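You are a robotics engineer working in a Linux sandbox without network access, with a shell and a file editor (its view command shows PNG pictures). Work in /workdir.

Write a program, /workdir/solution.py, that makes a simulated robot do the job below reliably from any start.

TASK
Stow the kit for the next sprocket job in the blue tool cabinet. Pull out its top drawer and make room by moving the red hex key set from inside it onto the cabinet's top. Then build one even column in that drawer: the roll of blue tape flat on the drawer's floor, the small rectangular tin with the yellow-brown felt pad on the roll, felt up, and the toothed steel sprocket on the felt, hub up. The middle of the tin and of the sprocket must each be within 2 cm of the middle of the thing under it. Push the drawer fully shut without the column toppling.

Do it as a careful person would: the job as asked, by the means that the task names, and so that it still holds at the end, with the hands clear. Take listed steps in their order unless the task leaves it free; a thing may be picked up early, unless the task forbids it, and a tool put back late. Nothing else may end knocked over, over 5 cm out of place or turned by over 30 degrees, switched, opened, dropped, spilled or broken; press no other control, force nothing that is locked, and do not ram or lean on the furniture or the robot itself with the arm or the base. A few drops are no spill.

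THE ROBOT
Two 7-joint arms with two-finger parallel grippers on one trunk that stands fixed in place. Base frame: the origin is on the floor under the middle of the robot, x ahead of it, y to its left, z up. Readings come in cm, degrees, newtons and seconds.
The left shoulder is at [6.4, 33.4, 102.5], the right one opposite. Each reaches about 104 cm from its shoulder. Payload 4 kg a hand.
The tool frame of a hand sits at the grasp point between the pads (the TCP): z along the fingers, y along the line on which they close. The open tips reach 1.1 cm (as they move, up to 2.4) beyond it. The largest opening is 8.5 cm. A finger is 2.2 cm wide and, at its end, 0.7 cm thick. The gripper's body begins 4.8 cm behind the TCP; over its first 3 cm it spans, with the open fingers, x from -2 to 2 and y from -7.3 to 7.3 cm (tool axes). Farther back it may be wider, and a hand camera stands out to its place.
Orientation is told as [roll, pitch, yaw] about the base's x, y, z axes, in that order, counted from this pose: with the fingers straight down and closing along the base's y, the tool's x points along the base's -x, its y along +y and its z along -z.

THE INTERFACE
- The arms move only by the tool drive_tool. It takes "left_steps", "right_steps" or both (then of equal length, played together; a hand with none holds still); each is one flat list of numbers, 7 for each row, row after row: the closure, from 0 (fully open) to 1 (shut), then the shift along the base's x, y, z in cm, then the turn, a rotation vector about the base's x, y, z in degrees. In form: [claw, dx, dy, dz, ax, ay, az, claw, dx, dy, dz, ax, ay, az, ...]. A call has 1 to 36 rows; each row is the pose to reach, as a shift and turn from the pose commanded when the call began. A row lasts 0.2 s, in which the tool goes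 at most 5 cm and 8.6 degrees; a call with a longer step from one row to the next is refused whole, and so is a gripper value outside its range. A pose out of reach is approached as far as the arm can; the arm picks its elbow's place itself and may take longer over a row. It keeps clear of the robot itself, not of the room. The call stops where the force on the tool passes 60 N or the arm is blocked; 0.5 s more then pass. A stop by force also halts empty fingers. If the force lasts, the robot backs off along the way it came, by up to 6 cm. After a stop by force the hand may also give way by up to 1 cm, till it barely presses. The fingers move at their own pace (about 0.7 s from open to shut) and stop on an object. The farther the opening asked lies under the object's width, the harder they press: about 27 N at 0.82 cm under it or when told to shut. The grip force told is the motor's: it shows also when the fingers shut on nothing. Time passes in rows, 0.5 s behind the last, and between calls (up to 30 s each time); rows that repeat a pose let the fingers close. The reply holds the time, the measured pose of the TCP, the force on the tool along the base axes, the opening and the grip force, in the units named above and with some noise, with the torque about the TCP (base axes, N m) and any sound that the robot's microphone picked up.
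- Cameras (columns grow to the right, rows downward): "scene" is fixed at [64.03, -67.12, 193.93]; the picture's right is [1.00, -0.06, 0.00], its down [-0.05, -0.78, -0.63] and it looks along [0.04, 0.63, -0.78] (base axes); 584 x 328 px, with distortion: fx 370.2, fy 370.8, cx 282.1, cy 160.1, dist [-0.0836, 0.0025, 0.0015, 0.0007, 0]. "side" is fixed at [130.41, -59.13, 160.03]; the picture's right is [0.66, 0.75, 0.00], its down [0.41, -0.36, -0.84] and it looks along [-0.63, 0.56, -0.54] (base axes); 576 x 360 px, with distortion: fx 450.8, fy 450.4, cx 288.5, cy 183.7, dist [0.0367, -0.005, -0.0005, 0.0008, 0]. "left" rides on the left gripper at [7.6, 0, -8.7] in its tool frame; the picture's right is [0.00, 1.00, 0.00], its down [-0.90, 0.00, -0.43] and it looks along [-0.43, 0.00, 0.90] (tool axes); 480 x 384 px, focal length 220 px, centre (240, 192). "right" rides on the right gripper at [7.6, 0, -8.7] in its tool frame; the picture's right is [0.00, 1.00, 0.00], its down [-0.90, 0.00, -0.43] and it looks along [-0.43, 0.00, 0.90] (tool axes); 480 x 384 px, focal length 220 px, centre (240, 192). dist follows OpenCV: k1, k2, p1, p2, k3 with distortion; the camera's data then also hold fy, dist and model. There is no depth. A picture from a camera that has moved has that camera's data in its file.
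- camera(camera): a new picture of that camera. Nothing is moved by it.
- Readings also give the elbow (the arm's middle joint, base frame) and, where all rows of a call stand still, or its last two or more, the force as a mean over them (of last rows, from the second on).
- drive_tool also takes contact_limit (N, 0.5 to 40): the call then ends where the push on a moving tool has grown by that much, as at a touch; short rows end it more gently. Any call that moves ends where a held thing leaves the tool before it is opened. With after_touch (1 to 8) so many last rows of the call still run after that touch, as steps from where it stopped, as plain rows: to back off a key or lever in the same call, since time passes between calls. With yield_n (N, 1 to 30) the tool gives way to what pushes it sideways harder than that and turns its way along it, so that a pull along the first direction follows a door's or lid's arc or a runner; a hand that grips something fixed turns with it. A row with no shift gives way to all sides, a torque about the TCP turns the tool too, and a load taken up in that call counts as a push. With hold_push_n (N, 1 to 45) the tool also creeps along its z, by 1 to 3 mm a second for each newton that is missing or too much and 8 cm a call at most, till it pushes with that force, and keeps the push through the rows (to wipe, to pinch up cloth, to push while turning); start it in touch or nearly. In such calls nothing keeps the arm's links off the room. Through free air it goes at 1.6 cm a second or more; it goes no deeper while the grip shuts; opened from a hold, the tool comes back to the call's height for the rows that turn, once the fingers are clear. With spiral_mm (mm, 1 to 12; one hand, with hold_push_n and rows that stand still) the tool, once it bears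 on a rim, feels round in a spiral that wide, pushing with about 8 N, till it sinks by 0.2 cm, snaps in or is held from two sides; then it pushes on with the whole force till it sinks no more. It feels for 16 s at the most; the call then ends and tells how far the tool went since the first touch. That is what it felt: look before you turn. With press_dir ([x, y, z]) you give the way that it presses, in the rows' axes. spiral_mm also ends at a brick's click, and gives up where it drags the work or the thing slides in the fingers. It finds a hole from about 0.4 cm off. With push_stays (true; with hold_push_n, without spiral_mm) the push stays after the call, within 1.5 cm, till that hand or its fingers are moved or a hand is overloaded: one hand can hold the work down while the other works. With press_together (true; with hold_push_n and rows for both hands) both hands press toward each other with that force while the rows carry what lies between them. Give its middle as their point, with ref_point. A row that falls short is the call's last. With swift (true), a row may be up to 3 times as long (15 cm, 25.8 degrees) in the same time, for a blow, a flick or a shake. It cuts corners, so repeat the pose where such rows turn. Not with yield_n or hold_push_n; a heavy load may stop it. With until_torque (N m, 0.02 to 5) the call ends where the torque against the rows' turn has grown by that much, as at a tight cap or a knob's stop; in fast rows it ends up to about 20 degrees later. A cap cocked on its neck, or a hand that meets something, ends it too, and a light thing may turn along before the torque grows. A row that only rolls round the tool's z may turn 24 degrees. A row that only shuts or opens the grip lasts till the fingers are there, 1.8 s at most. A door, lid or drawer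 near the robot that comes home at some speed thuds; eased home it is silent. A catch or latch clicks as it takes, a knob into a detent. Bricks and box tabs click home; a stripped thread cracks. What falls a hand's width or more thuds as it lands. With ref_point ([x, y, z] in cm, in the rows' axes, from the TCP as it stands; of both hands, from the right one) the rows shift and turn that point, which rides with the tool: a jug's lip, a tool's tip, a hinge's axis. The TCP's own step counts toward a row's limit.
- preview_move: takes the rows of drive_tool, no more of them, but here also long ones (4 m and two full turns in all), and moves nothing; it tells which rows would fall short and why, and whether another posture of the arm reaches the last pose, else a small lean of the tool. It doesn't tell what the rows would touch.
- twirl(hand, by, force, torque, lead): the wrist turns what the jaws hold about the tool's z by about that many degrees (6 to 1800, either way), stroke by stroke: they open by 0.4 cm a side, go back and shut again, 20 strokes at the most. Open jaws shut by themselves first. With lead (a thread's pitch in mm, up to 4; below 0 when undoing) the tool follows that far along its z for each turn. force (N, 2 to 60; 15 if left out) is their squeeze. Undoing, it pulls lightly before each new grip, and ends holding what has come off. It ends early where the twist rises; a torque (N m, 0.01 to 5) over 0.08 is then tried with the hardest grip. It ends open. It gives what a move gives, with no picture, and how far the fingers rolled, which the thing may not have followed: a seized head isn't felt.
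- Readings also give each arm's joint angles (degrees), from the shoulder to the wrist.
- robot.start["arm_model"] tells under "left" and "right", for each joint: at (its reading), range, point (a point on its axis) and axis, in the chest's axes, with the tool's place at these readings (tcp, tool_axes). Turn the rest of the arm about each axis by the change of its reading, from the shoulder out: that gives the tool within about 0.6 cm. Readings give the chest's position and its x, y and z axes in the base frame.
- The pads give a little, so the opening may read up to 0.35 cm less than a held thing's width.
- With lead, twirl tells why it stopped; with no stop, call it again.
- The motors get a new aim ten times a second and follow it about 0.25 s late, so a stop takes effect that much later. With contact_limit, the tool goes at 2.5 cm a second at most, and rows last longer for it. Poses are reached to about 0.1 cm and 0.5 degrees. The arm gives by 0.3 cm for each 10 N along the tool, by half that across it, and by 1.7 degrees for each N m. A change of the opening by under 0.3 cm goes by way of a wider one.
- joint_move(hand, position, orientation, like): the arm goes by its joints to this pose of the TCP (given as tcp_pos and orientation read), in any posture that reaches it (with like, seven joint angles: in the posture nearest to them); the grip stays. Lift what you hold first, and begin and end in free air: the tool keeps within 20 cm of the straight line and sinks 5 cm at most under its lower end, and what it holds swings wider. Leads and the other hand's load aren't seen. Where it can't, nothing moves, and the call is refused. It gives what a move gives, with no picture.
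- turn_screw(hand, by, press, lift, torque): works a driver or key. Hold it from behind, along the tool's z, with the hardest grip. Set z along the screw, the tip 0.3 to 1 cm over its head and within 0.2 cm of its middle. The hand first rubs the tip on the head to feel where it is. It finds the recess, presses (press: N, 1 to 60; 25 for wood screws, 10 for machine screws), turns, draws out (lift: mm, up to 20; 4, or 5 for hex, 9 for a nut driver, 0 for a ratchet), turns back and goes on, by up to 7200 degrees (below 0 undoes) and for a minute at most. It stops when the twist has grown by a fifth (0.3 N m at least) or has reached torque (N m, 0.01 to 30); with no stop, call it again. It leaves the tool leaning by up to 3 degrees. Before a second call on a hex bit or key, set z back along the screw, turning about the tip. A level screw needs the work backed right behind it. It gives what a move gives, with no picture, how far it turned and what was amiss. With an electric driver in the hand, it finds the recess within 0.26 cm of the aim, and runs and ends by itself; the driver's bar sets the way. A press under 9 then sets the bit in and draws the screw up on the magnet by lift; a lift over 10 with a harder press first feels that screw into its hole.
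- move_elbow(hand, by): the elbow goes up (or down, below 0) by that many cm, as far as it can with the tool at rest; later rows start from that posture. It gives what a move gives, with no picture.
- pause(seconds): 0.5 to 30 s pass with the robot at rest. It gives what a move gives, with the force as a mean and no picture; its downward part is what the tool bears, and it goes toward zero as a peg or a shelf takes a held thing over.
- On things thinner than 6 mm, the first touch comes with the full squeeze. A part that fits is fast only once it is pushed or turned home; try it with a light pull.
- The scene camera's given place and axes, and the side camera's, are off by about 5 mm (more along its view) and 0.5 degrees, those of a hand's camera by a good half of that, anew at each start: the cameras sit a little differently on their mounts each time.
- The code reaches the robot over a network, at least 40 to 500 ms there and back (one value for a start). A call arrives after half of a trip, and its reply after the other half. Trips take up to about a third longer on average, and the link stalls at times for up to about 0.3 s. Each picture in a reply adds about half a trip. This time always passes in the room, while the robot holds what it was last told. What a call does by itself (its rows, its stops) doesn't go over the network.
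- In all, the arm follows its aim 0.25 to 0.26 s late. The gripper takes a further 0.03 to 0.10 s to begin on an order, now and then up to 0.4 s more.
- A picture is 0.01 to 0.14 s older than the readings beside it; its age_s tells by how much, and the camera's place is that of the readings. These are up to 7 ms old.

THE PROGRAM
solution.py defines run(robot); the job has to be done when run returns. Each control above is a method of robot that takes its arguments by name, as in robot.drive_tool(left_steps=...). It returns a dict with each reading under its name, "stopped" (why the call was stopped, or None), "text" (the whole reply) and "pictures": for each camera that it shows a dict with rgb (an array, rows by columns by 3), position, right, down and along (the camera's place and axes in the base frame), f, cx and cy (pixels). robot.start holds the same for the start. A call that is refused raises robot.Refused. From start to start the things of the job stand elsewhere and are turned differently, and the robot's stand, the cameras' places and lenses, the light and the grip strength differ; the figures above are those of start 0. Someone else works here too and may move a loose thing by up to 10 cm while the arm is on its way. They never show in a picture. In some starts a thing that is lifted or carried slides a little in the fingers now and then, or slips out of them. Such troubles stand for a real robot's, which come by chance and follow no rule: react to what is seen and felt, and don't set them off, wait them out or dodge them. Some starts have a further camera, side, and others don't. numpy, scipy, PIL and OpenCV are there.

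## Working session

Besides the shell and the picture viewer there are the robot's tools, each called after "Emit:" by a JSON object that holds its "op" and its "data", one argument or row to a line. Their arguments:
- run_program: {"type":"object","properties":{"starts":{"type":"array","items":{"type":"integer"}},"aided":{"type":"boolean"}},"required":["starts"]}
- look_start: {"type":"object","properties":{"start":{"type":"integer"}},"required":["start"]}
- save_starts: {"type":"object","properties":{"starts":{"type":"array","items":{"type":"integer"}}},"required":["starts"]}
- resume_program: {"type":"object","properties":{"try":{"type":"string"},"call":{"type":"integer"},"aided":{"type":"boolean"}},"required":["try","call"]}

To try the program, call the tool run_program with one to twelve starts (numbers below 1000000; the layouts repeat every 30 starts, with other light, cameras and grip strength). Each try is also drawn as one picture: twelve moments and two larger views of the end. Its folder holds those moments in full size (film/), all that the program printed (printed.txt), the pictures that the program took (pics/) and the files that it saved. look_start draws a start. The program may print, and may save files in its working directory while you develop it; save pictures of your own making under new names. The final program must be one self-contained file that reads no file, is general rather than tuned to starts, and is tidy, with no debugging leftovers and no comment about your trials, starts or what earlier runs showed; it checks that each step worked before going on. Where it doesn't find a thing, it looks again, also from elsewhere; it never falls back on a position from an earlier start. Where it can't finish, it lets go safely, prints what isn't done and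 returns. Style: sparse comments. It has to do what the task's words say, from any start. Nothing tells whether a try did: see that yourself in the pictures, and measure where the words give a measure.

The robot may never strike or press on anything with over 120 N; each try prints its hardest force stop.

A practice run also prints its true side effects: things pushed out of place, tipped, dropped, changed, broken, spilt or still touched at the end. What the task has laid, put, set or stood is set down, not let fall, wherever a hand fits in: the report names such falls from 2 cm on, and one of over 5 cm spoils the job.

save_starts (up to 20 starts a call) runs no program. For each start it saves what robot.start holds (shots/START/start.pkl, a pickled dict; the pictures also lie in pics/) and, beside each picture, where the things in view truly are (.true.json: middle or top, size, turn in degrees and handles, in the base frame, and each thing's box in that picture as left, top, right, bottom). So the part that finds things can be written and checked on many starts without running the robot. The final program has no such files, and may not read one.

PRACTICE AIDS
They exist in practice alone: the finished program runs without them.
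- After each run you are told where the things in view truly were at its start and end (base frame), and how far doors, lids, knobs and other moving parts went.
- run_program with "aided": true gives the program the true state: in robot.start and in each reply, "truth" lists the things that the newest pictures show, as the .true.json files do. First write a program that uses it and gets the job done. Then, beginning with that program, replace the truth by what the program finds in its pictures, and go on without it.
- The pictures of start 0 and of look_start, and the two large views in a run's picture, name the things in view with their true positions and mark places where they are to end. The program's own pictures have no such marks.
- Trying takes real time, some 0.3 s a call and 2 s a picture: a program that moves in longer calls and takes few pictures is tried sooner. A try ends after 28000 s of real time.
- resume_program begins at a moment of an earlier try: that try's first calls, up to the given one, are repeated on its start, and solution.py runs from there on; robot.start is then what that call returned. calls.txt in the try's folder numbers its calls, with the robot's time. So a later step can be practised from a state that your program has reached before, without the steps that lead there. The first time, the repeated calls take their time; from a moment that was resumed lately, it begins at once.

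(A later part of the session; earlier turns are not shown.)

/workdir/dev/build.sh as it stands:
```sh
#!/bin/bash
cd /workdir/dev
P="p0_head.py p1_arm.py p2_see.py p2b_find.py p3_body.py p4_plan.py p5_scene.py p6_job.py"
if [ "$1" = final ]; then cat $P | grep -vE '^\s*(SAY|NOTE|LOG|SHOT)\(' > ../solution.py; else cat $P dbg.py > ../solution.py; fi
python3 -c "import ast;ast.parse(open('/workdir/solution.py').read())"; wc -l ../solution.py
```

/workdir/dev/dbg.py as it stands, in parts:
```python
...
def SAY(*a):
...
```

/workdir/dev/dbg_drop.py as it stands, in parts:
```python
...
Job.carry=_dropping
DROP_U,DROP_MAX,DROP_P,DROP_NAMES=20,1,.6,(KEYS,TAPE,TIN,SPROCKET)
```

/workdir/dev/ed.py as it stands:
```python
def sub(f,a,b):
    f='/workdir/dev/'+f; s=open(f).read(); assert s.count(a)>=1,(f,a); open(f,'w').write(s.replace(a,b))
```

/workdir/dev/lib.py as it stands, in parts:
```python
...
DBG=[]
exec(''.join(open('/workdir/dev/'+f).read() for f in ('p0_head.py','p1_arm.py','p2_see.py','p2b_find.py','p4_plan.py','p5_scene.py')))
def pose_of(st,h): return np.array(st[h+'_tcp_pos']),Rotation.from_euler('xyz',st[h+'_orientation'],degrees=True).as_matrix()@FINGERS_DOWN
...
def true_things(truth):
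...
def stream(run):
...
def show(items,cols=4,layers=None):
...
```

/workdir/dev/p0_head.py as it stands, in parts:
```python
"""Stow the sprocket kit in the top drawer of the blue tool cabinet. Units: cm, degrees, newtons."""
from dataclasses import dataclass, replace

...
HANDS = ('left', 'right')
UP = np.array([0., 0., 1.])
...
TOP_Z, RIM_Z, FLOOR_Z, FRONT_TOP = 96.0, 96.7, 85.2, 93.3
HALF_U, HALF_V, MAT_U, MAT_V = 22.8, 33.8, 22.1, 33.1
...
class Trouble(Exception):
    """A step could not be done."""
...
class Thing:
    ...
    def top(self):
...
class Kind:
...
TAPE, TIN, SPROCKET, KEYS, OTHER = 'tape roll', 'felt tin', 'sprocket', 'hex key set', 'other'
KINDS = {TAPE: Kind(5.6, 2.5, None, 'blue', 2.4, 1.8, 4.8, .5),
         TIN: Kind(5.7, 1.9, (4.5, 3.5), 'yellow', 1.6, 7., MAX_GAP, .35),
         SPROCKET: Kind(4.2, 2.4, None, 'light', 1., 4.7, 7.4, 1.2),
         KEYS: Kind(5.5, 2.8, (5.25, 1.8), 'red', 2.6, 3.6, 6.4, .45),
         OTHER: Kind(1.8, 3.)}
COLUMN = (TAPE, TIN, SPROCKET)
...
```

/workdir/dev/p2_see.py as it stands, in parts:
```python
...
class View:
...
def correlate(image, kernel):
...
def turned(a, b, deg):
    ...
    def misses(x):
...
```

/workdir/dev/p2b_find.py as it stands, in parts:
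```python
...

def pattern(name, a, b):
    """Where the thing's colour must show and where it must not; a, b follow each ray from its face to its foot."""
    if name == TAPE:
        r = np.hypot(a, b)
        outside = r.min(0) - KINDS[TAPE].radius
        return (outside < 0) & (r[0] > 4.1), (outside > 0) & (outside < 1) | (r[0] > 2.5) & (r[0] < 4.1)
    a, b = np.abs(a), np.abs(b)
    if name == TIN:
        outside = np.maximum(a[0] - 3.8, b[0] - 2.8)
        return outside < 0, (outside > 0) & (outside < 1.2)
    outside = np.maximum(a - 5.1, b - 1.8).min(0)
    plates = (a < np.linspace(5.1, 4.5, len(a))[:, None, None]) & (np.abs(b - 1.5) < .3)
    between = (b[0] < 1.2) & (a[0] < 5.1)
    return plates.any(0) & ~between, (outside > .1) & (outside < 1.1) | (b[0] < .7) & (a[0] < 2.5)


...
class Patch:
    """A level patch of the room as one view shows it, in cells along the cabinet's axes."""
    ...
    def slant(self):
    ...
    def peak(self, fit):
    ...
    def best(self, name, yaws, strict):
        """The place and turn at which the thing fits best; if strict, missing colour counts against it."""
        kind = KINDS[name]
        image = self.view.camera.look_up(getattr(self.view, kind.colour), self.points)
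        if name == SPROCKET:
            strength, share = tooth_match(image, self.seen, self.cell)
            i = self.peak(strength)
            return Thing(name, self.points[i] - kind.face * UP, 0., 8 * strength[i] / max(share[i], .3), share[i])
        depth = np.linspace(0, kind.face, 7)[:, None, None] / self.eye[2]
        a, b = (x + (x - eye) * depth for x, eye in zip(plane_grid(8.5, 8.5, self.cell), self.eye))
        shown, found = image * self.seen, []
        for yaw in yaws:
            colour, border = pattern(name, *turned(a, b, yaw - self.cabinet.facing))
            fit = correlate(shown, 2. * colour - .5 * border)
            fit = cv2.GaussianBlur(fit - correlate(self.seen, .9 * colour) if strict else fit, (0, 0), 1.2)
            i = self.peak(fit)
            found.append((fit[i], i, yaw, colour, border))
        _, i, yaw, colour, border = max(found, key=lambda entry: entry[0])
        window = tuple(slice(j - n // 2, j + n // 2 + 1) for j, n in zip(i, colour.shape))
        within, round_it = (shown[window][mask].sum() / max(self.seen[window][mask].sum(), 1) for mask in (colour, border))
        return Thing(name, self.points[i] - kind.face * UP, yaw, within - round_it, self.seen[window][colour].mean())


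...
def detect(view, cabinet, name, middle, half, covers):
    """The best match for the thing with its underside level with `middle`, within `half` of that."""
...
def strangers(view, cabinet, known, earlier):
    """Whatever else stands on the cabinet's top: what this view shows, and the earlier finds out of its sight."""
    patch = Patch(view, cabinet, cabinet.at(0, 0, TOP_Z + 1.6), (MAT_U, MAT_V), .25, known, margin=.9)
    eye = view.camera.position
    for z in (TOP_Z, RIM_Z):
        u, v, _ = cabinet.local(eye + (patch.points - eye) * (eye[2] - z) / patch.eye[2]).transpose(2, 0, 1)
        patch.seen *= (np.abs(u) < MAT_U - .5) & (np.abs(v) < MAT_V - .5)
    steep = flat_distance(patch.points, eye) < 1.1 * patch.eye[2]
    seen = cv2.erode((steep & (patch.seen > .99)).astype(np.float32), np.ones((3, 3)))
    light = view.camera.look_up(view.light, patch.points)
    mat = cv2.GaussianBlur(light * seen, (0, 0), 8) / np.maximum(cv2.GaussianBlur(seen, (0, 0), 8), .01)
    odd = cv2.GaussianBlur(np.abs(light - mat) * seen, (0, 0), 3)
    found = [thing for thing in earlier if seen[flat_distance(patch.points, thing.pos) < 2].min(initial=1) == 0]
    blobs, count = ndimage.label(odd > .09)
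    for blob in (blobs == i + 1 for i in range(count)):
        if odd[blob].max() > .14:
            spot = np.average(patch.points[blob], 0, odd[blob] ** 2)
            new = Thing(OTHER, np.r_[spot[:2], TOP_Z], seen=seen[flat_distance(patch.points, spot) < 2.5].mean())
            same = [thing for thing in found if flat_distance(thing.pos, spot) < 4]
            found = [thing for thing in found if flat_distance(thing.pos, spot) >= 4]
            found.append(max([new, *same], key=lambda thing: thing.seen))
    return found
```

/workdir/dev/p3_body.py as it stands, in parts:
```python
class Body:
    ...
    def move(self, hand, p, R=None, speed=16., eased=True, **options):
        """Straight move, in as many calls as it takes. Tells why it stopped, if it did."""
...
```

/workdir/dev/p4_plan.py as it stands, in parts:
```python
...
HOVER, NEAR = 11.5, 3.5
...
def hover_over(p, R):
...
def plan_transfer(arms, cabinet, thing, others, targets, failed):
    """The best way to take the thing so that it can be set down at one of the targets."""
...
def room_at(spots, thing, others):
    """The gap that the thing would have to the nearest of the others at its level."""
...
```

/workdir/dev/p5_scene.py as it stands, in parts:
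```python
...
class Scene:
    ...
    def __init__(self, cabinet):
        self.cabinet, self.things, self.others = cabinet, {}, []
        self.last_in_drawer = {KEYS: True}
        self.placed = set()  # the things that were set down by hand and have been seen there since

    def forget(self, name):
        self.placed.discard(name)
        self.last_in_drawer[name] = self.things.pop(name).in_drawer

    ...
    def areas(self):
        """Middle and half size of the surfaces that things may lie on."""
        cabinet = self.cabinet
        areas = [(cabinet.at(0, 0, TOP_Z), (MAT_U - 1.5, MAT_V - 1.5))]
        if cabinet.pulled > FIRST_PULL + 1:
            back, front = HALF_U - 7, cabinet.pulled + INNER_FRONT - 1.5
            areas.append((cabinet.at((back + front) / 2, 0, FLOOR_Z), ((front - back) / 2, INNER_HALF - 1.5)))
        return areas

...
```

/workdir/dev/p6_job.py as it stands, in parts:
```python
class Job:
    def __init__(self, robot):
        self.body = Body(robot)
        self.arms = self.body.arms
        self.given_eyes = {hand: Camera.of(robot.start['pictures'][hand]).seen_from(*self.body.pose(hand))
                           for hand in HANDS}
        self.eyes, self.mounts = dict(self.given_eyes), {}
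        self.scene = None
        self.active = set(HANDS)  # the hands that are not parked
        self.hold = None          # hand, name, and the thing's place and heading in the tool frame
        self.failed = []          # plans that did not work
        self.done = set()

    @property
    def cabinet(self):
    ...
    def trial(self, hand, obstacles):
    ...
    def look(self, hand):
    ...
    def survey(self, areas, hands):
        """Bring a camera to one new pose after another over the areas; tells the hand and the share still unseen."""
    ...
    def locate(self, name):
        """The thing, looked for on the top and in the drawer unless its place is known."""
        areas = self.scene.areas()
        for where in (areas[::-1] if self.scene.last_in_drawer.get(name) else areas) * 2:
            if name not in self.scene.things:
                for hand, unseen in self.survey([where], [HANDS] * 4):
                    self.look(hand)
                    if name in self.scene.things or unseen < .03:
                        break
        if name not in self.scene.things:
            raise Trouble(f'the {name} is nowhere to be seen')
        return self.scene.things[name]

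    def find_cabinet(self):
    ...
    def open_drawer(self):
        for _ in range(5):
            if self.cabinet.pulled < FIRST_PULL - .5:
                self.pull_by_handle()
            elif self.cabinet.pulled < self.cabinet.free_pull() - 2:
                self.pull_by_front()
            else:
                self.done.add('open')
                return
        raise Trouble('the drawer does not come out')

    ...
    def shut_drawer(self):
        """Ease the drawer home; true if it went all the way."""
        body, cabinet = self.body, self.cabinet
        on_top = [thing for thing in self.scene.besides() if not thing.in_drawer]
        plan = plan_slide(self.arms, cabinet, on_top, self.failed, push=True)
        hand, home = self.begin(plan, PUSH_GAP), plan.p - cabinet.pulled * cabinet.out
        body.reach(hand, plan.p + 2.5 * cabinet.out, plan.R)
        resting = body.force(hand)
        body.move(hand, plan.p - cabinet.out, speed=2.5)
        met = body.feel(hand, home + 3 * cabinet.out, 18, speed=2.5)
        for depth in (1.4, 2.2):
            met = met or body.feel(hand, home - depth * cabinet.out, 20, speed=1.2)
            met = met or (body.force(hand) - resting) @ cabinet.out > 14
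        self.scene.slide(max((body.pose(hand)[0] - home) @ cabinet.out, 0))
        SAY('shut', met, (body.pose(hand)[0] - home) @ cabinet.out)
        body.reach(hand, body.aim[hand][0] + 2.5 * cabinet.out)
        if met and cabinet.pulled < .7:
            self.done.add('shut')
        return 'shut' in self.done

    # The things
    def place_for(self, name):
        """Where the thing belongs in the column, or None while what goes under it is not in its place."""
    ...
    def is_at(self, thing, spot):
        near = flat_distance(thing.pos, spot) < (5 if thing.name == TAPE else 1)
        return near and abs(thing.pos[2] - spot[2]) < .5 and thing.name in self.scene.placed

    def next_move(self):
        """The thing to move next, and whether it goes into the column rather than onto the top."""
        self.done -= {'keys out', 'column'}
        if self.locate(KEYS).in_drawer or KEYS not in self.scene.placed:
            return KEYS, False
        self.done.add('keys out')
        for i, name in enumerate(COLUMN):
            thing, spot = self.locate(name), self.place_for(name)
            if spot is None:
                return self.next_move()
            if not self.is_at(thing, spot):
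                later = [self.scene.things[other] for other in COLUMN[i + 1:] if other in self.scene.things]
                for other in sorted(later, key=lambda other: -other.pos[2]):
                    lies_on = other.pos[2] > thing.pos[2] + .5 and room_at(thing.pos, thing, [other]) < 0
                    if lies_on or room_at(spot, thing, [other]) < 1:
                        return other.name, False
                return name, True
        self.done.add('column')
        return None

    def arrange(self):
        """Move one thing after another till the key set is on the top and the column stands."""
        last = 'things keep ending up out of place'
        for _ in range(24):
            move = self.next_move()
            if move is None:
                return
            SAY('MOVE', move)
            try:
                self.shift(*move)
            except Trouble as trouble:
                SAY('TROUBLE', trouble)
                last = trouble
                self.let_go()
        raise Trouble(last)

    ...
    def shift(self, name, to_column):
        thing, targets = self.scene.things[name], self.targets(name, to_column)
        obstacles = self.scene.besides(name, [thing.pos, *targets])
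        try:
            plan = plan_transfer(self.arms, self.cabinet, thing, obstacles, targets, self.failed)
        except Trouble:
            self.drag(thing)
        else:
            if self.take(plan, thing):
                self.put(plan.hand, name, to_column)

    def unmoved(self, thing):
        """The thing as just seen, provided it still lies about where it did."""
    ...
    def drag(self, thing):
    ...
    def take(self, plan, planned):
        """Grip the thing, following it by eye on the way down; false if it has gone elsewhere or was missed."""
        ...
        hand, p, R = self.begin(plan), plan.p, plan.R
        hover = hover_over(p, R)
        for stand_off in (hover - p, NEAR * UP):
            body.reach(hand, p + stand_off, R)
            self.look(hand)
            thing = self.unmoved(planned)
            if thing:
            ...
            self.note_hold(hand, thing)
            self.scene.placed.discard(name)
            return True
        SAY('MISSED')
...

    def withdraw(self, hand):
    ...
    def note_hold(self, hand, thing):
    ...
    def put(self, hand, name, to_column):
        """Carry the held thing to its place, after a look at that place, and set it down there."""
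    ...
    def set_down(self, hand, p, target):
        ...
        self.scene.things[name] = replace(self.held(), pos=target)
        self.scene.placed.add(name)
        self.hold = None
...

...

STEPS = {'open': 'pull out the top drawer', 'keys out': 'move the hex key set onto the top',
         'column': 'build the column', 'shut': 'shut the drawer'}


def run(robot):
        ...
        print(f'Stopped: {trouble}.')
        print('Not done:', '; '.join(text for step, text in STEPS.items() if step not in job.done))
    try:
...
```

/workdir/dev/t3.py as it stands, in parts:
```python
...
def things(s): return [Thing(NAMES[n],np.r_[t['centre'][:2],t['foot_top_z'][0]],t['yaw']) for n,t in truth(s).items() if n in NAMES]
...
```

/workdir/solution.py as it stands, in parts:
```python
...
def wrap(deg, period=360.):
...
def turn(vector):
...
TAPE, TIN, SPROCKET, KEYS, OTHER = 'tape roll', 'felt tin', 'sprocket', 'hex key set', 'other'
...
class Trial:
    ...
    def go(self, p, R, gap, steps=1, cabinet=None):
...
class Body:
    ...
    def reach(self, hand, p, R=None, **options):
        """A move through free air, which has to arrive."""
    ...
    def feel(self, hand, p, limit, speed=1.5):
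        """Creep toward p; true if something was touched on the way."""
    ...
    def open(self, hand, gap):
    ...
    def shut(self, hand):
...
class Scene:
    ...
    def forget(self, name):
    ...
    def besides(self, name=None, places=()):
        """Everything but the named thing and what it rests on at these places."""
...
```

```bash
cd /workdir/dev && python3 - <<'EOF'
from ed import sub
sub('p2b_find.py',"max(share[i], .3)","max(share[i], .6)")
sub('p5_scene.py',"""        self.placed = set()  # the things that were set down by hand and have been seen there since
""","")
sub('p5_scene.py',"""        self.placed.discard(name)
""","")
sub('p6_job.py',"thing.name in self.scene.placed","thing.name not in self.unsettled")
sub('p6_job.py',"KEYS not in self.scene.placed","KEYS in self.unsettled")
sub('p6_job.py',"self.scene.placed.add(name)","self.unsettled.discard(name)")
sub('p6_job.py',"""            self.scene.placed.discard(name)
""","""            self.unsettled.add(name)
            self.misses[name] = 0
""")
sub('p6_job.py',"""        self.done = set()
""","""        self.misses = Counter()   # grips that failed in a row, for each thing
        self.unsettled = set()    # things that were taken up and have not been set down by hand since
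        self.done = set()
""")
sub('p0_head.py',"from dataclasses","from collections import Counter\nfrom dataclasses")
sub('p6_job.py',"""        for i, name in enumerate(COLUMN):
            thing, spot = self.locate(name), self.place_for(name)
            if spot is None:
                return self.next_move()
            if not self.is_at(thing, spot):
                later = [self.scene.things[other] for other in COLUMN[i + 1:] if other in self.scene.things]
                for other in sorted(later, key=lambda other: -other.pos[2]):
                    lies_on = other.pos[2] > thing.pos[2] + .5 and room_at(thing.pos, thing, [other]) < 0
                    if lies_on or room_at(spot, thing, [other]) < 1:
                        return other.name, False
                return name, True
        self.done.add('column')
        return None
""","""        for i, name in enumerate(COLUMN):
            thing, spot = self.scene.things.get(name), self.place_for(name)
            if thing and self.is_at(thing, spot):
                continue
            later = [self.scene.things[other] for other in COLUMN[i + 1:] if other in self.scene.things]
            for other in sorted(later, key=lambda other: -other.pos[2]):
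                if other.in_drawer or thing and other.pos[2] > thing.pos[2] + .5 and other.pos[2] > TOP_Z + .5:
                    return other.name, False
            return name, True
        self.done.add('column')
        return None
""")
sub('p6_job.py',"""        if self.locate(KEYS).in_drawer or KEYS in self.unsettled:
""","""        keys = self.scene.things.get(KEYS)
        if keys is None or keys.in_drawer or KEYS in self.unsettled:
""")
sub('p6_job.py',"""            SAY('MOVE', move)
            try:
""","""            SAY('MOVE', move)
            if move[0] not in self.scene.things:
                self.locate(move[0])
                continue
            try:
""")
sub('p6_job.py',"for _ in range(24):","for _ in range(32):")
sub('p6_job.py',"""        \"\"\"The thing, looked for on the top and in the drawer unless its place is known.\"\"\"
        areas = self.scene.areas()
        for where in (areas[::-1] if self.scene.last_in_drawer.get(name) else areas) * 2:
            if name not in self.scene.things:
                for hand, unseen in self.survey([where], [HANDS] * 4):
                    self.look(hand)
                    if name in self.scene.things or unseen < .03:
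                        break
        if name not in self.scene.things:
            raise Trouble(f'the {name} is nowhere to be seen')
        return self.scene.things[name]
""","""        \"\"\"Look for the thing on the top and in the drawer, first where it was last.\"\"\"
        areas = self.scene.areas()
        for where in (areas[::-1] if self.scene.last_in_drawer.get(name) else areas) * 2:
            for hand, unseen in self.survey([where], [HANDS] * 4):
                self.look(hand)
                if name in self.scene.things or self.next_move() not in ((name, True), (name, False)):
                    return
                if unseen < .03:
                    break
        raise Trouble(f'the {name} is nowhere to be seen')
""")
sub('p6_job.py',"""        try:
            plan = plan_transfer(self.arms, self.cabinet, thing, obstacles, targets, self.failed)
        except Trouble:
            self.drag(thing)
        else:
            if self.take(plan, thing):
                self.put(plan.hand, name, to_column)
""","""        plan = None
        if self.misses[name] < 2:
            with suppress(Trouble):
                plan = plan_transfer(self.arms, self.cabinet, thing, obstacles, targets, self.failed)
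        if plan is None:
            self.misses[name] = 0
            self.drag(thing)
        elif self.take(plan, thing):
            self.put(plan.hand, name, to_column)
""")
sub('p0_head.py',"from dataclasses","from contextlib import suppress\nfrom dataclasses")
sub('p6_job.py',"""        hover = hover_over(p, R)
        for stand_off in (hover - p, NEAR * UP):
""","""        hover = hover_over(p, R)
        self.misses[name] += 1
        for stand_off in (hover - p, NEAR * UP):
""")
EOF
grep -n "def take" -A36 p6_job.py
```

```text
282:    def take(self, plan, planned):
283-        """Grip the thing, following it by eye on the way down; false if it has gone elsewhere or was missed."""
284-        body, name, kind = self.body, planned.name, KINDS[planned.name]
285-        SAY('TAKE', plan.hand, round(plan.merit, 2), 'tilt', np.degrees(np.arccos(-plan.R[2, 2])).round())
286-        hand, p, R = self.begin(plan), plan.p, plan.R
287-        hover = hover_over(p, R)
288-        self.misses[name] += 1
289-        for stand_off in (hover - p, NEAR * UP):
290-            body.reach(hand, p + stand_off, R)
291-            self.look(hand)
292-            thing = self.unmoved(planned)
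293-            if thing:
294-                spin = turn(wrap(thing.yaw - planned.yaw, 180) * UP)
295-                p, R = thing.pos + spin @ (plan.p - planned.pos), spin @ plan.R
296-            if not thing or self.trial(hand, self.scene.besides(name, [thing.pos])).go(p, R, kind.gap).room[0] < 0:
297-                SAY('GONE')
298-                body.reach(hand, hover)
299-                return False
300-        body.reach(hand, p + NEAR * UP, R)
301-        body.open(hand, kind.gap)
302-        body.feel(hand, p, 5, speed=2)
303-        if body.aim[hand][0][2] < p[2] + .8 and abs(body.shut(hand) - kind.grip) < .7:
304-            self.note_hold(hand, thing)
305-            self.unsettled.add(name)
306-            self.misses[name] = 0
307-            return True
308-        SAY('MISSED')
309-        self.failed.append(plan)
310-        body.open(hand, kind.gap)
311-        self.withdraw(hand)
312-        return False
313-
314-    def withdraw(self, hand):
315-        p, R = self.body.aim[hand]
316-        self.body.reach(hand, p + NEAR * UP, speed=8)
317-        self.body.open(hand, MAX_GAP)
318-        self.body.reach(hand, hover_over(p, R))
```

```bash
cd /workdir/dev && python3 - <<'EOF'
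from ed import sub
sub('p6_job.py',"""        self.misses[name] += 1
        for stand_off in (hover - p, NEAR * UP):
            body.reach(hand, p + stand_off, R)
            self.look(hand)
            thing = self.unmoved(planned)
            if thing:
                spin = turn(wrap(thing.yaw - planned.yaw, 180) * UP)
                p, R = thing.pos + spin @ (plan.p - planned.pos), spin @ plan.R
            if not thing or self.trial(hand, self.scene.besides(name, [thing.pos])).go(p, R, kind.gap).room[0] < 0:
                SAY('GONE')
                body.reach(hand, hover)
                return False
        body.reach(hand, p + NEAR * UP, R)
        body.open(hand, kind.gap)
        body.feel(hand, p, 5, speed=2)
        if body.aim[hand][0][2] < p[2] + .8 and abs(body.shut(hand) - kind.grip) < .7:
            self.note_hold(hand, thing)
            self.unsettled.add(name)
            self.misses[name] = 0
            return True
        SAY('MISSED')
        self.failed.append(plan)
        body.open(hand, kind.gap)
        self.withdraw(hand)
        return False
""","""        for stand_off in (hover - p, NEAR * UP):
            body.reach(hand, p + stand_off, R)
            self.look(hand)
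            thing = self.unmoved(planned)
            if not thing:
                SAY('GONE')
                body.reach(hand, hover)
                return False
            spin = turn(wrap(thing.yaw - planned.yaw, 180) * UP)
            p, R = thing.pos + spin @ (plan.p - planned.pos), spin @ plan.R
        if self.trial(hand, self.scene.besides(name, [thing.pos])).go(p, R, kind.gap).room[0] > 0:
            body.reach(hand, p + NEAR * UP, R)
            body.open(hand, kind.gap)
            body.feel(hand, p, 5, speed=2)
            if body.aim[hand][0][2] < p[2] + .8 and abs(body.shut(hand) - kind.grip) < .7:
                self.note_hold(hand, thing)
                self.unsettled.add(name)
                self.misses[name] = 0
                return True
            body.open(hand, kind.gap)
        SAY('MISSED')
        self.failed.append(plan)
        self.misses[name] += 1
        self.scene.forget(name)
        self.withdraw(hand)
        return False
""")
sub('p6_job.py',"""            later = [self.scene.things[other] for other in COLUMN[i + 1:] if other in self.scene.things]
            for other in sorted(later, key=lambda other: -other.pos[2]):
                if other.in_drawer or thing and other.pos[2] > thing.pos[2] + .5 and other.pos[2] > TOP_Z + .5:
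                    return other.name, False
            return name, True
        self.done.add('column')
        return None
""","""            in_the_way = [other for other in things.values()
                          if other.name in COLUMN[i + 1:] and abs(other.pos[2] - TOP_Z) > .5]
            return (max(in_the_way, key=lambda other: other.pos[2]).name, False) if in_the_way else (name, True)
        return None, False
""")
sub('p6_job.py',"""        self.done -= {'keys out', 'column'}
        keys = self.scene.things.get(KEYS)
        if keys is None or keys.in_drawer or KEYS in self.unsettled:
            return KEYS, False
        self.done.add('keys out')
        for i, name in enumerate(COLUMN):
            thing, spot = self.scene.things.get(name), self.place_for(name)
            if thing and self.is_at(thing, spot):
                continue
""","""        things = self.scene.things
        if KEYS not in things or KEYS in self.unsettled or abs(things[KEYS].pos[2] - TOP_Z) > .5:
            return KEYS, False
        for i, name in enumerate(COLUMN):
            if name in things and self.is_at(things[name], self.place_for(name)):
                continue
""")
sub('p6_job.py',"if name in self.scene.things or self.next_move() not in ((name, True), (name, False)):","if name in self.scene.things or self.next_move()[0] != name:")
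sub('p6_job.py',"""            move = self.next_move()
            if move is None:
                return
            SAY('MOVE', move)
            if move[0] not in self.scene.things:
                self.locate(move[0])
                continue
            try:
                self.shift(*move)
""","""            name, to_column = self.next_move()
            self.steps_done = {KEYS: 1, None: 3}.get(name, 2)
            if name is None:
                return
            SAY('MOVE', (name, to_column))
            if name not in self.scene.things:
                self.locate(name)
                continue
            try:
                self.shift(name, to_column)
""")
sub('p6_job.py',"        self.done = set()\n","        self.steps_done = 0\n")
sub('p6_job.py',"""                self.done.add('open')
""","")
sub('p6_job.py',"""        if met and cabinet.pulled < .7:
            self.done.add('shut')
        return 'shut' in self.done
""","""        return met and cabinet.pulled < .7
""")
sub('p6_job.py',"""STEPS = {'open': 'pull out the top drawer', 'keys out': 'move the hex key set onto the top',
         'column': 'build the column', 'shut': 'shut the drawer'}
""","""STEPS = ('pull out the top drawer', 'move the hex key set onto the top', 'build the column', 'shut the drawer')
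""")
sub('p6_job.py',"'; '.join(text for step, text in STEPS.items() if step not in job.done))","'; '.join(STEPS[job.steps_done:]))")
sub('dbg_drop.py',"DROP_U,DROP_MAX,DROP_P,DROP_NAMES=20,1,.6,(KEYS,TAPE,TIN,SPROCKET)","DROP_U,DROP_MAX,DROP_P,DROP_NAMES=18,2,.5,(TIN,SPROCKET)")
EOF
./build.sh; cat dbg_drop.py >> ../solution.py
```

```text
1515 ../solution.py
```

Emit:
{"op": "run_program", "data": {
  "starts": [60,61,62,63,65,66],
  "aided": true
}}

```text
start 60: the program ran to its end; ended at 247 s after 94 calls; force stops 0; side effects: none; picture: runs/012_start60/film.png
truly, at the start (base frame, cm): top tool cabinet drawer middle [70.8, 7.2, 87.2], slid to 0.0 (shut 0.0, open 37.5); tool cabinet top top [77.8, 14.1, 96.0], turned -45.0 degrees; masking tape middle [75.4, 25.2, 97.2], turned 123.0 degrees; oiled felt pad middle [78.2, 3.1, 96.9], turned -10.0 degrees; timing sprocket middle [63.4, 37.5, 97.2], turned 63.0 degrees
truly, at the end (base frame, cm): top tool cabinet drawer middle [45.4, -18.3, 87.2], slid to 35.95 (shut 0.0, open 37.5); hex key set middle [54.2, 20.4, 97.4], turned -178.0 degrees; tool cabinet top top [77.8, 14.1, 96.0], turned -45.0 degrees; masking tape middle [38.8, -4.8, 86.5], turned 122.0 degrees; top tool cabinet drawer inside top [51.7, -11.9, 85.2], turned -45.0 degrees; oiled felt pad middle [59.4, 0.3, 97.9], turned -2.0 degrees; timing sprocket middle [63.4, 37.5, 97.2], turned 63.0 degrees
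truly, parts that move: top tool cabinet drawer slides from 0 (shut) to 375 (open) mm: 0 at the start, 0 to 359.5 on the way, 359.5 at the end; second tool cabinet drawer slides from 0 (shut) to 375 (open) mm: 0 at the start, 0 to 0 on the way, 0 at the end; third tool cabinet drawer slides from 0 (shut) to 375 (open) mm: 0 at the start, 0 to 0 on the way, 0 at the end; fourth tool cabinet drawer slides from 0 (shut) to 375 (open) mm: 0 at the start, 0 to 0 on the way, 0 at the end
Stopped: no arm can get at the felt tin.
Not done: build the column; shut the drawer

start 61: the program ran to its end; ended at 472 s after 188 calls; force stops 0; side effects: none; picture: runs/012_start61/film.png
truly, at the start (base frame, cm): top tool cabinet drawer middle [56.7, -21.3, 87.2], slid to 0.0 (shut 0.0, open 37.5); tool cabinet top top [63.6, -28.3, 96.0], turned -135.0 degrees; masking tape middle [47.4, -35.9, 97.2], turned -148.0 degrees; oiled felt pad middle [69.2, -18.5, 96.9], turned -140.0 degrees; timing sprocket middle [56.6, -15.5, 97.2], turned -15.0 degrees; socket middle [52.5, -48.2, 97.4], turned -135.0 degrees; second tool cabinet drawer middle [56.7, -21.3, 77.9], slid to 0.0 (shut 0.0, open 37.5)
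truly, at the end (base frame, cm): top tool cabinet drawer middle [56.7, -21.3, 87.2], slid to -0.0 (shut 0.0, open 37.5); hex key set middle [58.5, -28.0, 97.4], turned 76.0 degrees; tool cabinet top top [63.6, -28.3, 96.0], turned -135.0 degrees; masking tape middle [60.3, -24.9, 86.5], turned -149.0 degrees; oiled felt pad middle [60.3, -24.8, 88.7], turned -141.0 degrees; timing sprocket middle [60.3, -24.9, 90.8], turned -8.0 degrees
truly, parts that move: top tool cabinet drawer slides from 0 (shut) to 375 (open) mm: 0 at the start, 0 to 360.8 on the way, -0 at the end; second tool cabinet drawer slides from 0 (shut) to 375 (open) mm: 0 at the start, 0 to 0 on the way, 0 at the end; third tool cabinet drawer slides from 0 (shut) to 375 (open) mm: 0 at the start, 0 to 0 on the way, 0 at the end; fourth tool cabinet drawer slides from 0 (shut) to 375 (open) mm: 0 at the start, 0 to 0 on the way, 0 at the end

start 62: the program ran to its end; ended at 387 s after 97 calls; force stops 0; side effects: hex key set was dropped, not set down; hex key set was let fall 5 cm into its place; picture: runs/012_start62/film.png
truly, at the start (base frame, cm): top tool cabinet drawer middle [63.7, -21.3, 87.2], slid to 0.0 (shut 0.0, open 37.5); tool cabinet top top [70.7, -28.3, 96.0], turned -135.0 degrees; masking tape middle [59.8, -35.1, 97.2], turned 43.0 degrees; oiled felt pad middle [63.0, -21.1, 96.9], turned 117.0 degrees; timing sprocket middle [67.6, -8.5, 97.2], turned 21.0 degrees; socket middle [57.8, -46.4, 97.4], turned -135.0 degrees
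truly, at the end (base frame, cm): top tool cabinet drawer middle [38.4, 4.0, 87.2], slid to 35.76 (shut 0.0, open 37.5); hex key set middle [38.0, 6.8, 87.0], turned 39.0 degrees; tool cabinet top top [70.7, -28.3, 96.0], turned -135.0 degrees; masking tape middle [59.8, -35.1, 97.2], turned 43.0 degrees; top tool cabinet drawer inside top [44.8, -2.4, 85.2], turned -135.0 degrees; oiled felt pad middle [63.0, -21.1, 96.9], turned 117.0 degrees; timing sprocket middle [67.6, -8.5, 97.2], turned 21.0 degrees
truly, parts that move: top tool cabinet drawer slides from 0 (shut) to 375 (open) mm: 0 at the start, 0 to 357.7 on the way, 357.6 at the end; second tool cabinet drawer slides from 0 (shut) to 375 (open) mm: 0 at the start, 0 to 0 on the way, 0 at the end; third tool cabinet drawer slides from 0 (shut) to 375 (open) mm: 0 at the start, 0 to 0 on the way, 0 at the end; fourth tool cabinet drawer slides from 0 (shut) to 375 (open) mm: 0 at the start, 0 to 0 on the way, 0 at the end
Stopped: the hex key set is nowhere to be seen.
Not done: move the hex key set onto the top; build the column; shut the drawer

start 63: the program ran to its end; ended at 461 s after 207 calls; force stops 0; side effects: sprocket1 was dropped, not set down; picture: runs/012_start63/film.png
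truly, at the start (base frame, cm): top tool cabinet drawer middle [56.7, -21.3, 87.2], slid to 0.0 (shut 0.0, open 37.5); tool cabinet top top [63.6, -28.3, 96.0], turned -135.0 degrees; masking tape middle [43.6, -29.3, 97.2], turned -133.0 degrees; oiled felt pad middle [72.7, -34.8, 96.9], turned -131.0 degrees; timing sprocket middle [56.2, -11.5, 97.2], turned -16.0 degrees; socket middle [62.2, -58.0, 97.4], turned -135.0 degrees; second tool cabinet drawer middle [56.7, -21.3, 77.9], slid to 0.0 (shut 0.0, open 37.5)
truly, at the end (base frame, cm): top tool cabinet drawer middle [56.7, -21.3, 87.2], slid to -0.0 (shut 0.0, open 37.5); hex key set middle [58.4, -27.7, 97.4], turned 15.0 degrees; tool cabinet top top [63.6, -28.3, 96.0], turned -135.0 degrees; masking tape middle [60.3, -25.0, 86.5], turned -133.0 degrees; oiled felt pad middle [60.3, -25.1, 88.7], turned -178.0 degrees; timing sprocket middle [60.3, -25.3, 90.8], turned -23.0 degrees
truly, parts that move: top tool cabinet drawer slides from 0 (shut) to 375 (open) mm: 0 at the start, 0 to 360.1 on the way, -0 at the end; second tool cabinet drawer slides from 0 (shut) to 375 (open) mm: 0 at the start, 0 to 0 on the way, 0 at the end; third tool cabinet drawer slides from 0 (shut) to 375 (open) mm: 0 at the start, 0 to 0 on the way, 0 at the end; fourth tool cabinet drawer slides from 0 (shut) to 375 (open) mm: 0 at the start, 0 to 0 on the way, 0 at the end

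start 65: the program ran to its end; ended at 499 s after 210 calls; force stops 0; side effects: oil pad was dropped, not set down; sprocket1 was dropped, not set down; picture: runs/012_start65/film.png
truly, at the start (base frame, cm): top tool cabinet drawer middle [56.7, -21.3, 87.2], slid to 0.0 (shut 0.0, open 37.5); tool cabinet top top [63.6, -28.3, 96.0], turned -135.0 degrees; masking tape middle [45.7, -24.7, 97.2], turned -42.0 degrees; oiled felt pad middle [57.3, -34.4, 96.9], turned 4.0 degrees; timing sprocket middle [73.3, 2.4, 97.2], turned 21.0 degrees; socket middle [59.7, -46.4, 97.4], turned -135.0 degrees; second tool cabinet drawer middle [56.7, -21.3, 77.9], slid to 0.0 (shut 0.0, open 37.5)
truly, at the end (base frame, cm): top tool cabinet drawer middle [56.7, -21.3, 87.2], slid to -0.0 (shut 0.0, open 37.5); hex key set middle [39.0, -36.2, 97.4], turned 69.0 degrees; tool cabinet top top [63.6, -28.3, 96.0], turned -135.0 degrees; masking tape middle [60.0, -25.3, 86.5], turned -41.0 degrees; oiled felt pad middle [59.9, -25.4, 88.7], turned 5.0 degrees; timing sprocket middle [60.0, -25.3, 90.8], turned -4.0 degrees
truly, parts that move: top tool cabinet drawer slides from 0 (shut) to 375 (open) mm: 0 at the start, 0 to 358.7 on the way, -0 at the end; second tool cabinet drawer slides from 0 (shut) to 375 (open) mm: 0 at the start, 0 to 0 on the way, 0 at the end; third tool cabinet drawer slides from 0 (shut) to 375 (open) mm: 0 at the start, 0 to 0 on the way, 0 at the end; fourth tool cabinet drawer slides from 0 (shut) to 375 (open) mm: 0 at the start, 0 to 0 on the way, 0 at the end

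start 66: the program ran to its end; ended at 408 s after 133 calls; force stops 0; side effects: oil pad tipped; oil pad was dropped, not set down; picture: runs/012_start66/film.png
truly, at the start (base frame, cm): top tool cabinet drawer middle [63.7, 21.3, 87.2], slid to 0.0 (shut 0.0, open 37.5); tool cabinet top top [70.7, 28.3, 96.0], turned -45.0 degrees; masking tape middle [83.2, 10.1, 97.2], turned -135.0 degrees; oiled felt pad middle [59.5, 34.6, 96.9], turned 160.0 degrees; timing sprocket middle [46.8, 28.3, 97.2], turned -52.0 degrees; second tool cabinet drawer middle [63.7, 21.3, 77.9], slid to 0.0 (shut 0.0, open 37.5)
truly, at the end (base frame, cm): top tool cabinet drawer middle [38.5, -3.9, 87.2], slid to 35.68 (shut 0.0, open 37.5); hex key set middle [58.7, 48.6, 97.4], turned -179.0 degrees; tool cabinet top top [70.7, 28.3, 96.0], turned -45.0 degrees; masking tape middle [38.9, 1.2, 86.5], turned -114.0 degrees; top tool cabinet drawer inside top [44.8, 2.4, 85.2], turned -45.0 degrees; oiled felt pad middle [47.1, 11.3, 86.2], turned 174.0 degrees; timing sprocket middle [46.8, 28.3, 97.2], turned -52.0 degrees
truly, parts that move: top tool cabinet drawer slides from 0 (shut) to 375 (open) mm: 0 at the start, 0 to 356.8 on the way, 356.8 at the end; second tool cabinet drawer slides from 0 (shut) to 375 (open) mm: 0 at the start, 0 to 0 on the way, 0 at the end; third tool cabinet drawer slides from 0 (shut) to 375 (open) mm: 0 at the start, 0 to 0 on the way, 0 at the end; fourth tool cabinet drawer slides from 0 (shut) to 375 (open) mm: 0 at the start, 0 to 0 on the way, 0 at the end
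Stopped: the felt tin is nowhere to be seen.
Not done: build the column; shut the drawer
```

```bash
cd /workdir/dev && python3 lg.py '012*' | sed -E 's/L[0-9]+ hex :E0\.[0-9]; //g; s/ hex :E0\.[0-9]//g; s/stopped in row [0-9]+ \([a-z ]+\): //g; s/; the commanded pose is now the measured one//g' | grep -v '^L1 ' | cut -c1-420
```

```text
== 012_start60
 ('hex key set', False) L2 +hex [39.2, -9.0, 85.2]m0.86; 
 ('hex key set', False) TAKE left 1.9 tilt 0.0 SET 0. 
 ('tape roll', True) TAKE left 1.38 tilt 15.0 SET 0.06 
 ('felt tin', True) TAKE left 1.13 tilt 35.0 DROP felt tin [ 22.7   -3.16 100.3 ] TROUBLE dropped L15 felt:E11.9 +othe1[19.3, -2.9, 96.0]m0.0; 
 ('felt tin', True) DRAG L16 felt:E11.8; 
 ('felt tin', True) TROUBLE no arm can get at the felt tin 
 ('felt tin', True) TROUBLE no arm can get at the felt tin 
 ('felt tin', True) TROUBLE no arm can get at the felt tin 
 ('felt tin', True) TROUBLE no arm can get at the felt tin 
 ('felt tin', True) TROUBLE no arm can get at the felt tin 
 ('felt tin', True) TROUBLE no arm can get at the felt tin 
 ('felt tin', True) TROUBLE no arm can get at the felt tin 
 ('felt tin', True) TROUBLE no arm can get at the felt tin 
 ('felt tin', True) TROUBLE no arm can get at the felt tin 
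 ('felt tin', True) TROUBLE no arm can get at the felt tin 
 ('felt tin', True) TROUBLE no arm can get at the felt tin 
 ('felt tin', True) TROUBLE no arm can get at the felt tin 
 ('felt tin', True) TROUBLE no arm can get at the felt tin 
 ('felt tin', True) TROUBLE no arm can get at the felt tin 
 ('felt tin', True) TROUBLE no arm can get at the felt tin 
 ('felt tin', True) TROUBLE no arm can get at the felt tin 
 ('felt tin', True) TROUBLE no arm can get at the felt tin 
 ('felt tin', True) TROUBLE no arm can get at the felt tin 
 ('felt tin', True) TROUBLE no arm can get at the felt tin 
 ('felt tin', True) TROUBLE no arm can get at the felt tin 
 ('felt tin', True) TROUBLE no arm can get at the felt tin 
 ('felt tin', True) TROUBLE no arm can get at the felt tin 
 ('felt tin', True) TROUBLE no arm can get at the felt tin 
 ('felt tin', True) TROUBLE no arm can get at the felt tin 
 ('felt tin', True) TROUBLE no arm can get at the felt tin 
 ('felt tin', True) TROUBLE no arm can get at the felt tin 
 ('felt tin', True) TROUBLE no arm can get at the felt tin
== 012_start61
 ('hex key set', False) L2 +hex [35.0, 14.5, 85.2]m0.77; 
 ('hex key set', False) TAKE right 1.83 tilt 0.0 SET 0.39 
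 ('tape roll', True) TAKE right 1.87 tilt 0.0 SET 0.02 
 ('felt tin', True) TAKE right 1.55 tilt 15.0 
     drive r t244.6 p[69.04, -18.47, 102.38] o[-0.1, 15.1, -141STOP the held thing left the tool
 TROUBLE the felt tin did not arrive (the held thing left the tool) 
 ('felt tin', True) TAKE right 1.55 tilt 15.0 SET 0.03 
 ('sprocket', True) TAKE right 1.91 tilt 0.0 DROP sprocket [41.   0.  94.1] TROUBLE dropped 
 ('sprocket', True) TAKE left 2.0 tilt 0.0 DROP sprocket [41.    0.1  93.08] TROUBLE dropped 
 ('sprocket', True) TAKE left 2.0 tilt 0.0 SET 0.04 <heard: click> shut True 0.0741345916159782
== 012_start62
L2 +tape[3.0, 12.5, 96.0]m0.8 +felt[10.6, 0.4, 96.0]m0.95 +spro[16.3, -11.9, 96.0]m1.91 +othe0[-3.4, 21.8, 96.0]m0.0; 
 ('hex key set', False) L3 +hex [43.4, -1.5, 85.2]m0.86; 
 ('hex key set', False) TAKE right 1.87 tilt 0.0 
     drive r t166.6 p[41.14, 3.55, 102.02] o[0.0, -0.1, -126.0]STOP the held thing left the tool
 TROUBLE the hex key set did not arrive (the held thing left the tool) L6 -hex ; 
 ('hex key set', False) L9 +hex [48.2, -0.9, 85.2]m0.68 hex :TILT90; 
 ('hex key set', False) TAKE right 1.66 tilt 0.0 L10 -hex ; GONE 
 ('hex key set', False)
== 012_start63
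 ('hex key set', False) L2 +hex [30.1, -12.3, 85.2]m0.82; 
 ('hex key set', False) TAKE right 1.16 tilt 0.0 SET 0.06 
 ('tape roll', True) TAKE right 1.9 tilt 0.0 SET -0.01 
 ('felt tin', True) TAKE right 1.17 tilt 15.0 DROP felt tin [ 18.17   3.74 100.3 ] TROUBLE dropped L15 ~felt[-10.8, -2.0, 96.0]>[18.3, 3.7, 96.0]; 
 ('felt tin', True) TAKE right 0.94 tilt 15.0 DROP felt tin [18.3   3.7  97.65] TROUBLE dropped 
 ('felt tin', True) TAKE right 0.67 tilt 25.0 L21 felt:E1.0; L22 felt:E0.8; SET 0.71 
 ('sprocket', True) TAKE right 1.89 tilt 0.0 DROP sprocket [ 40.92   0.09 100.3 ] <heard: thud> TROUBLE dropped 
 ('sprocket', True) TAKE left 2.0 tilt 0.0 DROP sprocket [40.9   0.4  98.27] TROUBLE dropped 
 ('sprocket', True) TAKE left 2.0 tilt 0.0 SET 0.15 <heard: click> shut True 0.1709110159520158
== 012_start65
 ('hex key set', False) L2 +hex [35.7, -7.0, 85.2]m0.89; 
 ('hex key set', False) TAKE right 1.83 tilt 0.0 SET -0.01 
 ('tape roll', True) TAKE right 1.91 tilt 0.0 SET 0. 
 ('felt tin', True) TAKE right 1.86 tilt 0.0 DROP felt tin [ 39.41   4.21 100.3 ] <heard: thud> TROUBLE dropped 
 ('felt tin', True) TAKE left 1.98 tilt 0.0 DROP felt tin [ 42.36   4.04 100.3 ] <heard: thud> TROUBLE dropped L18 ~felt[39.2, 4.5, 87.7]>[42.1, 3.8, 87.7]; 
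 ('felt tin', True) TAKE left 1.99 tilt 0.0 SET 0.03 
 ('sprocket', True) TAKE right 1.21 tilt 25.0 DROP sprocket [ 41.88   1.08 100.3 ] <heard: thud> TROUBLE dropped 
 ('sprocket', True) TAKE left 2.0 tilt 0.0 DROP sprocket [41.8   1.1  97.55] <heard: thud> TROUBLE dropped 
 ('sprocket', True) TAKE left 2.0 tilt 0.0 SET 0.01 <heard: click> shut True 0.20485939883575907
== 012_start66
 ('hex key set', False) L2 +hex [39.5, -6.6, 85.2]m0.78; 
 ('hex key set', False) TAKE left 1.79 tilt 0.0 SET 0.04 
 ('tape roll', True) TAKE left 1.11 tilt 35.0 L8 ~othe0[-8.1, 26.5, 96.0]>[-9.5, 27.5, 96.0]; SET 0.05 
 ('felt tin', True) TAKE left 1.87 tilt 0.0 L14 ~felt[3.5, -12.7, 96.0]>[9.7, -6.5, 96.0]; GONE 
 ('felt tin', True) TAKE left 1.9 tilt 0.0 DROP felt tin [ 23.77  -7.42 100.3 ] TROUBLE dropped L17 -felt; 
 ('felt tin', True)
```

```bash
cd /workdir/dev && python3 - <<'EOF'
from lib import *
show([('012_start62',[6,9,10]),('012_start60',[15,16]),('012_start66',[17])],3)
print([t for t in stream('012_start62')[10]['truth'] if 'hex' in t['name']])
EOF
```

```text
[{'name': 'hex key set', 'centre': [38.0, 6.8, 87.0], 'size': [10.5, 3.6, 2.8], 'yaw': 39.0, 'tilt': 90, 'foot_top_z': [85.2, 88.8]}]
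```

View /workdir/pics/z.png

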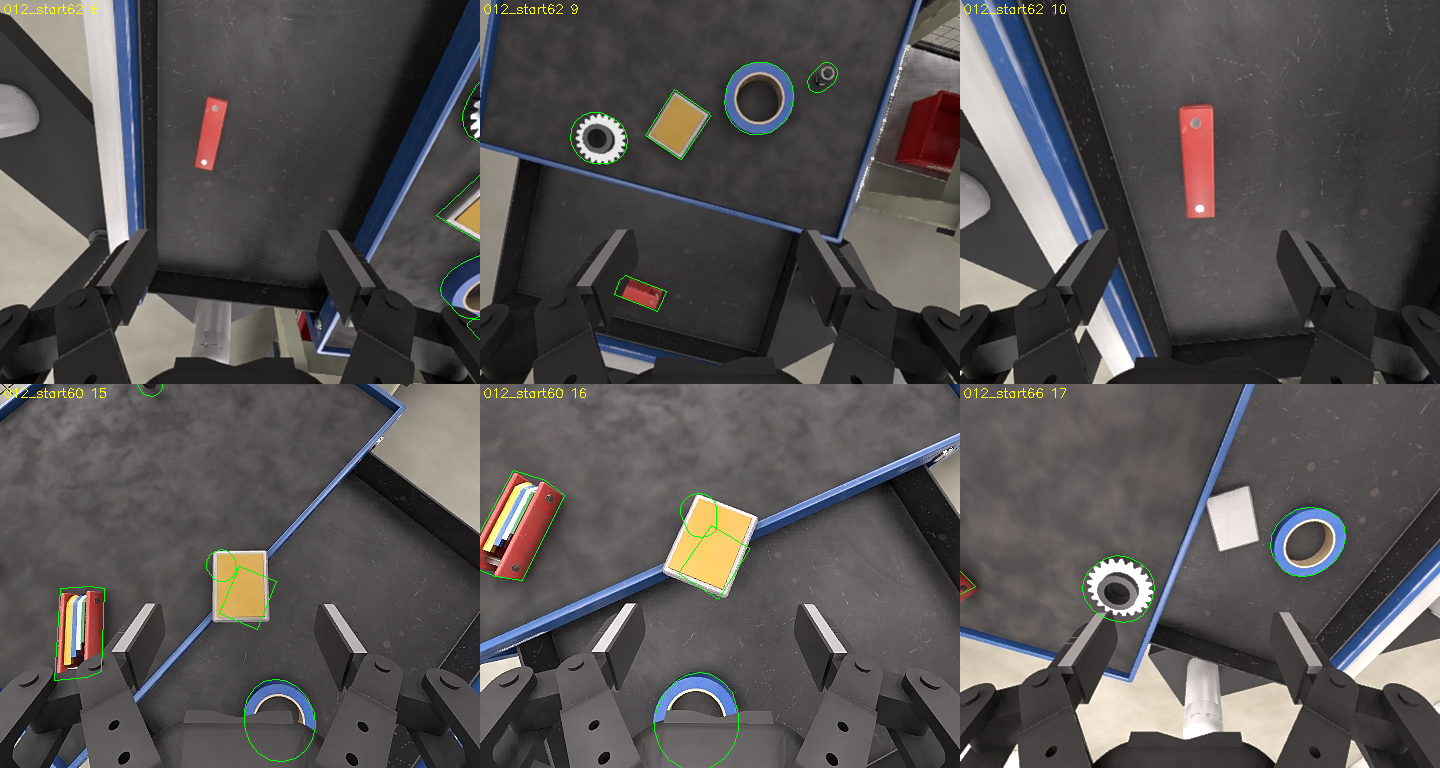

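```bash
cd /workdir/dev && python3 - <<'EOF'
from ed import sub
sub('p2b_find.py','''def pattern(name, a, b):
    """Where the thing's colour must show and where it must not; a, b follow each ray from its face to its foot."""''','''def patterns(name, a, b):
    """Where the thing's colour must show and where it must not; a, b follow each ray from its face to its foot."""''')
sub('p2b_find.py',"return (outside < 0) & (r[0] > 4.1), (outside > 0) & (outside < 1) | (r[0] > 2.5) & (r[0] < 4.1)","return [((outside < 0) & (r[0] > 4.1), (outside > 0) & (outside < 1) | (r[0] > 2.5) & (r[0] < 4.1))]")
sub('p2b_find.py',"return outside < 0, (outside > 0) & (outside < 1.2)","return [(outside < 0, (outside > 0) & (outside < 1.2))]")
sub('p2b_find.py',"""    return plates.any(0) & ~between, (outside > .1) & (outside < 1.1) | (b[0] < .7) & (a[0] < 2.5)
""","""    upright = plates.any(0) & ~between, (outside > .1) & (outside < 1.1) | (b[0] < .7) & (a[0] < 2.5)
    on_its_side = (a[0] < 5.1) & (b[0] < 1.3), (outside > .1) & (outside < 1.6)
    return [upright, on_its_side]
""")
sub('p2b_find.py',"""            colour, border = pattern(name, *turned(a, b, yaw - self.cabinet.facing))
            fit = correlate(shown, 2. * colour - .5 * border)
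            fit = cv2.GaussianBlur(fit - correlate(self.seen, .9 * colour) if strict else fit, (0, 0), 1.2)
            i = self.peak(fit)
            found.append((fit[i], i, yaw, colour, border))
""","""            for colour, border in patterns(name, *turned(a, b, yaw - self.cabinet.facing)):
                fit = correlate(shown, 2. * colour - .5 * border)
                fit = cv2.GaussianBlur(fit - correlate(self.seen, .9 * colour) if strict else fit, (0, 0), 1.2)
                i = self.peak(fit)
                found.append((fit[i], i, yaw, colour, border))
""")
sub('p0_head.py',"KEYS: Kind(5.5, 2.8, (5.25, 1.8), 'red', 2.6, 3.6, 6.4, .45)","KEYS: Kind(5.5, 2.8, (5.25, 1.8), 'red', 2.6, 3.25, 6.4, .45)")
sub('p5_scene.py',"(MAT_U - 1.5, MAT_V - 1.5)","(MAT_U, MAT_V)")
EOF
cat > t17.py <<'EOF'
from lib import *
import multiprocessing as mp
def one(run):
    out=[]
    for i,r in enumerate(stream(run)):
        TT=true_things(r['truth']); n=KEYS
        if n not in TT or (r['note']['hold'] and r['note']['hold'][1]==n): continue
        v=r['view'](); c=r['cab']; t=TT[n]
        p=Patch(v,c,t.pos+KINDS[n].face*UP,(0,0),.2,[])
        if p.slant()>1.3 or p.best(n,[t.yaw],True).seen<.4: continue
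        cov=[x for x in TT.values() if x is not t and x.top[2]>t.pos[2]+KINDS[n].face+.5]
        f=detect(v,c,n,t.pos+[2,-2,0],(6,6),cov)
        out.append((np.linalg.norm(f.pos-t.pos),f.match,abs(wrap(f.yaw-t.yaw,180)),f.seen,p.slant()))
        if f.match<.6 or out[-1][0]>.8 or t.match>3: print(run,i,np.array(out[-1]),t.match)
    return out
runs=[g.split('/')[-1] for p in sys.argv[1:] for g in sorted(glob.glob('/workdir/runs/'+p))]
with mp.Pool(2) as P: x=sum(P.map(one,runs),[])
print(len(x)); print(np.percentile(x,[0,2,10,50,90,98,100],axis=0).T.round(2))
EOF
time python3 t17.py '012*62' '009*' '010_start5[1-4]'
```

```text
009_start37 14 [ 1.56  0.37 26.    1.    0.96] 0
009_start38 3 [ 1.27  0.18 24.    1.    0.37] 0
82
[[ 0.03  0.06  0.11  0.22  0.54  1.59  2.78]
 [ 0.18  0.41  0.8   0.9   0.95  0.96  0.97]
 [ 0.    0.    0.    0.    4.7  31.28 37.  ]
 [ 0.45  0.61  0.81  1.    1.    1.    1.  ]
 [ 0.13  0.2   0.26  0.39  0.8   1.    1.14]]
real	0m16.450s
user	0m28.284s
sys	0m1.373s
```

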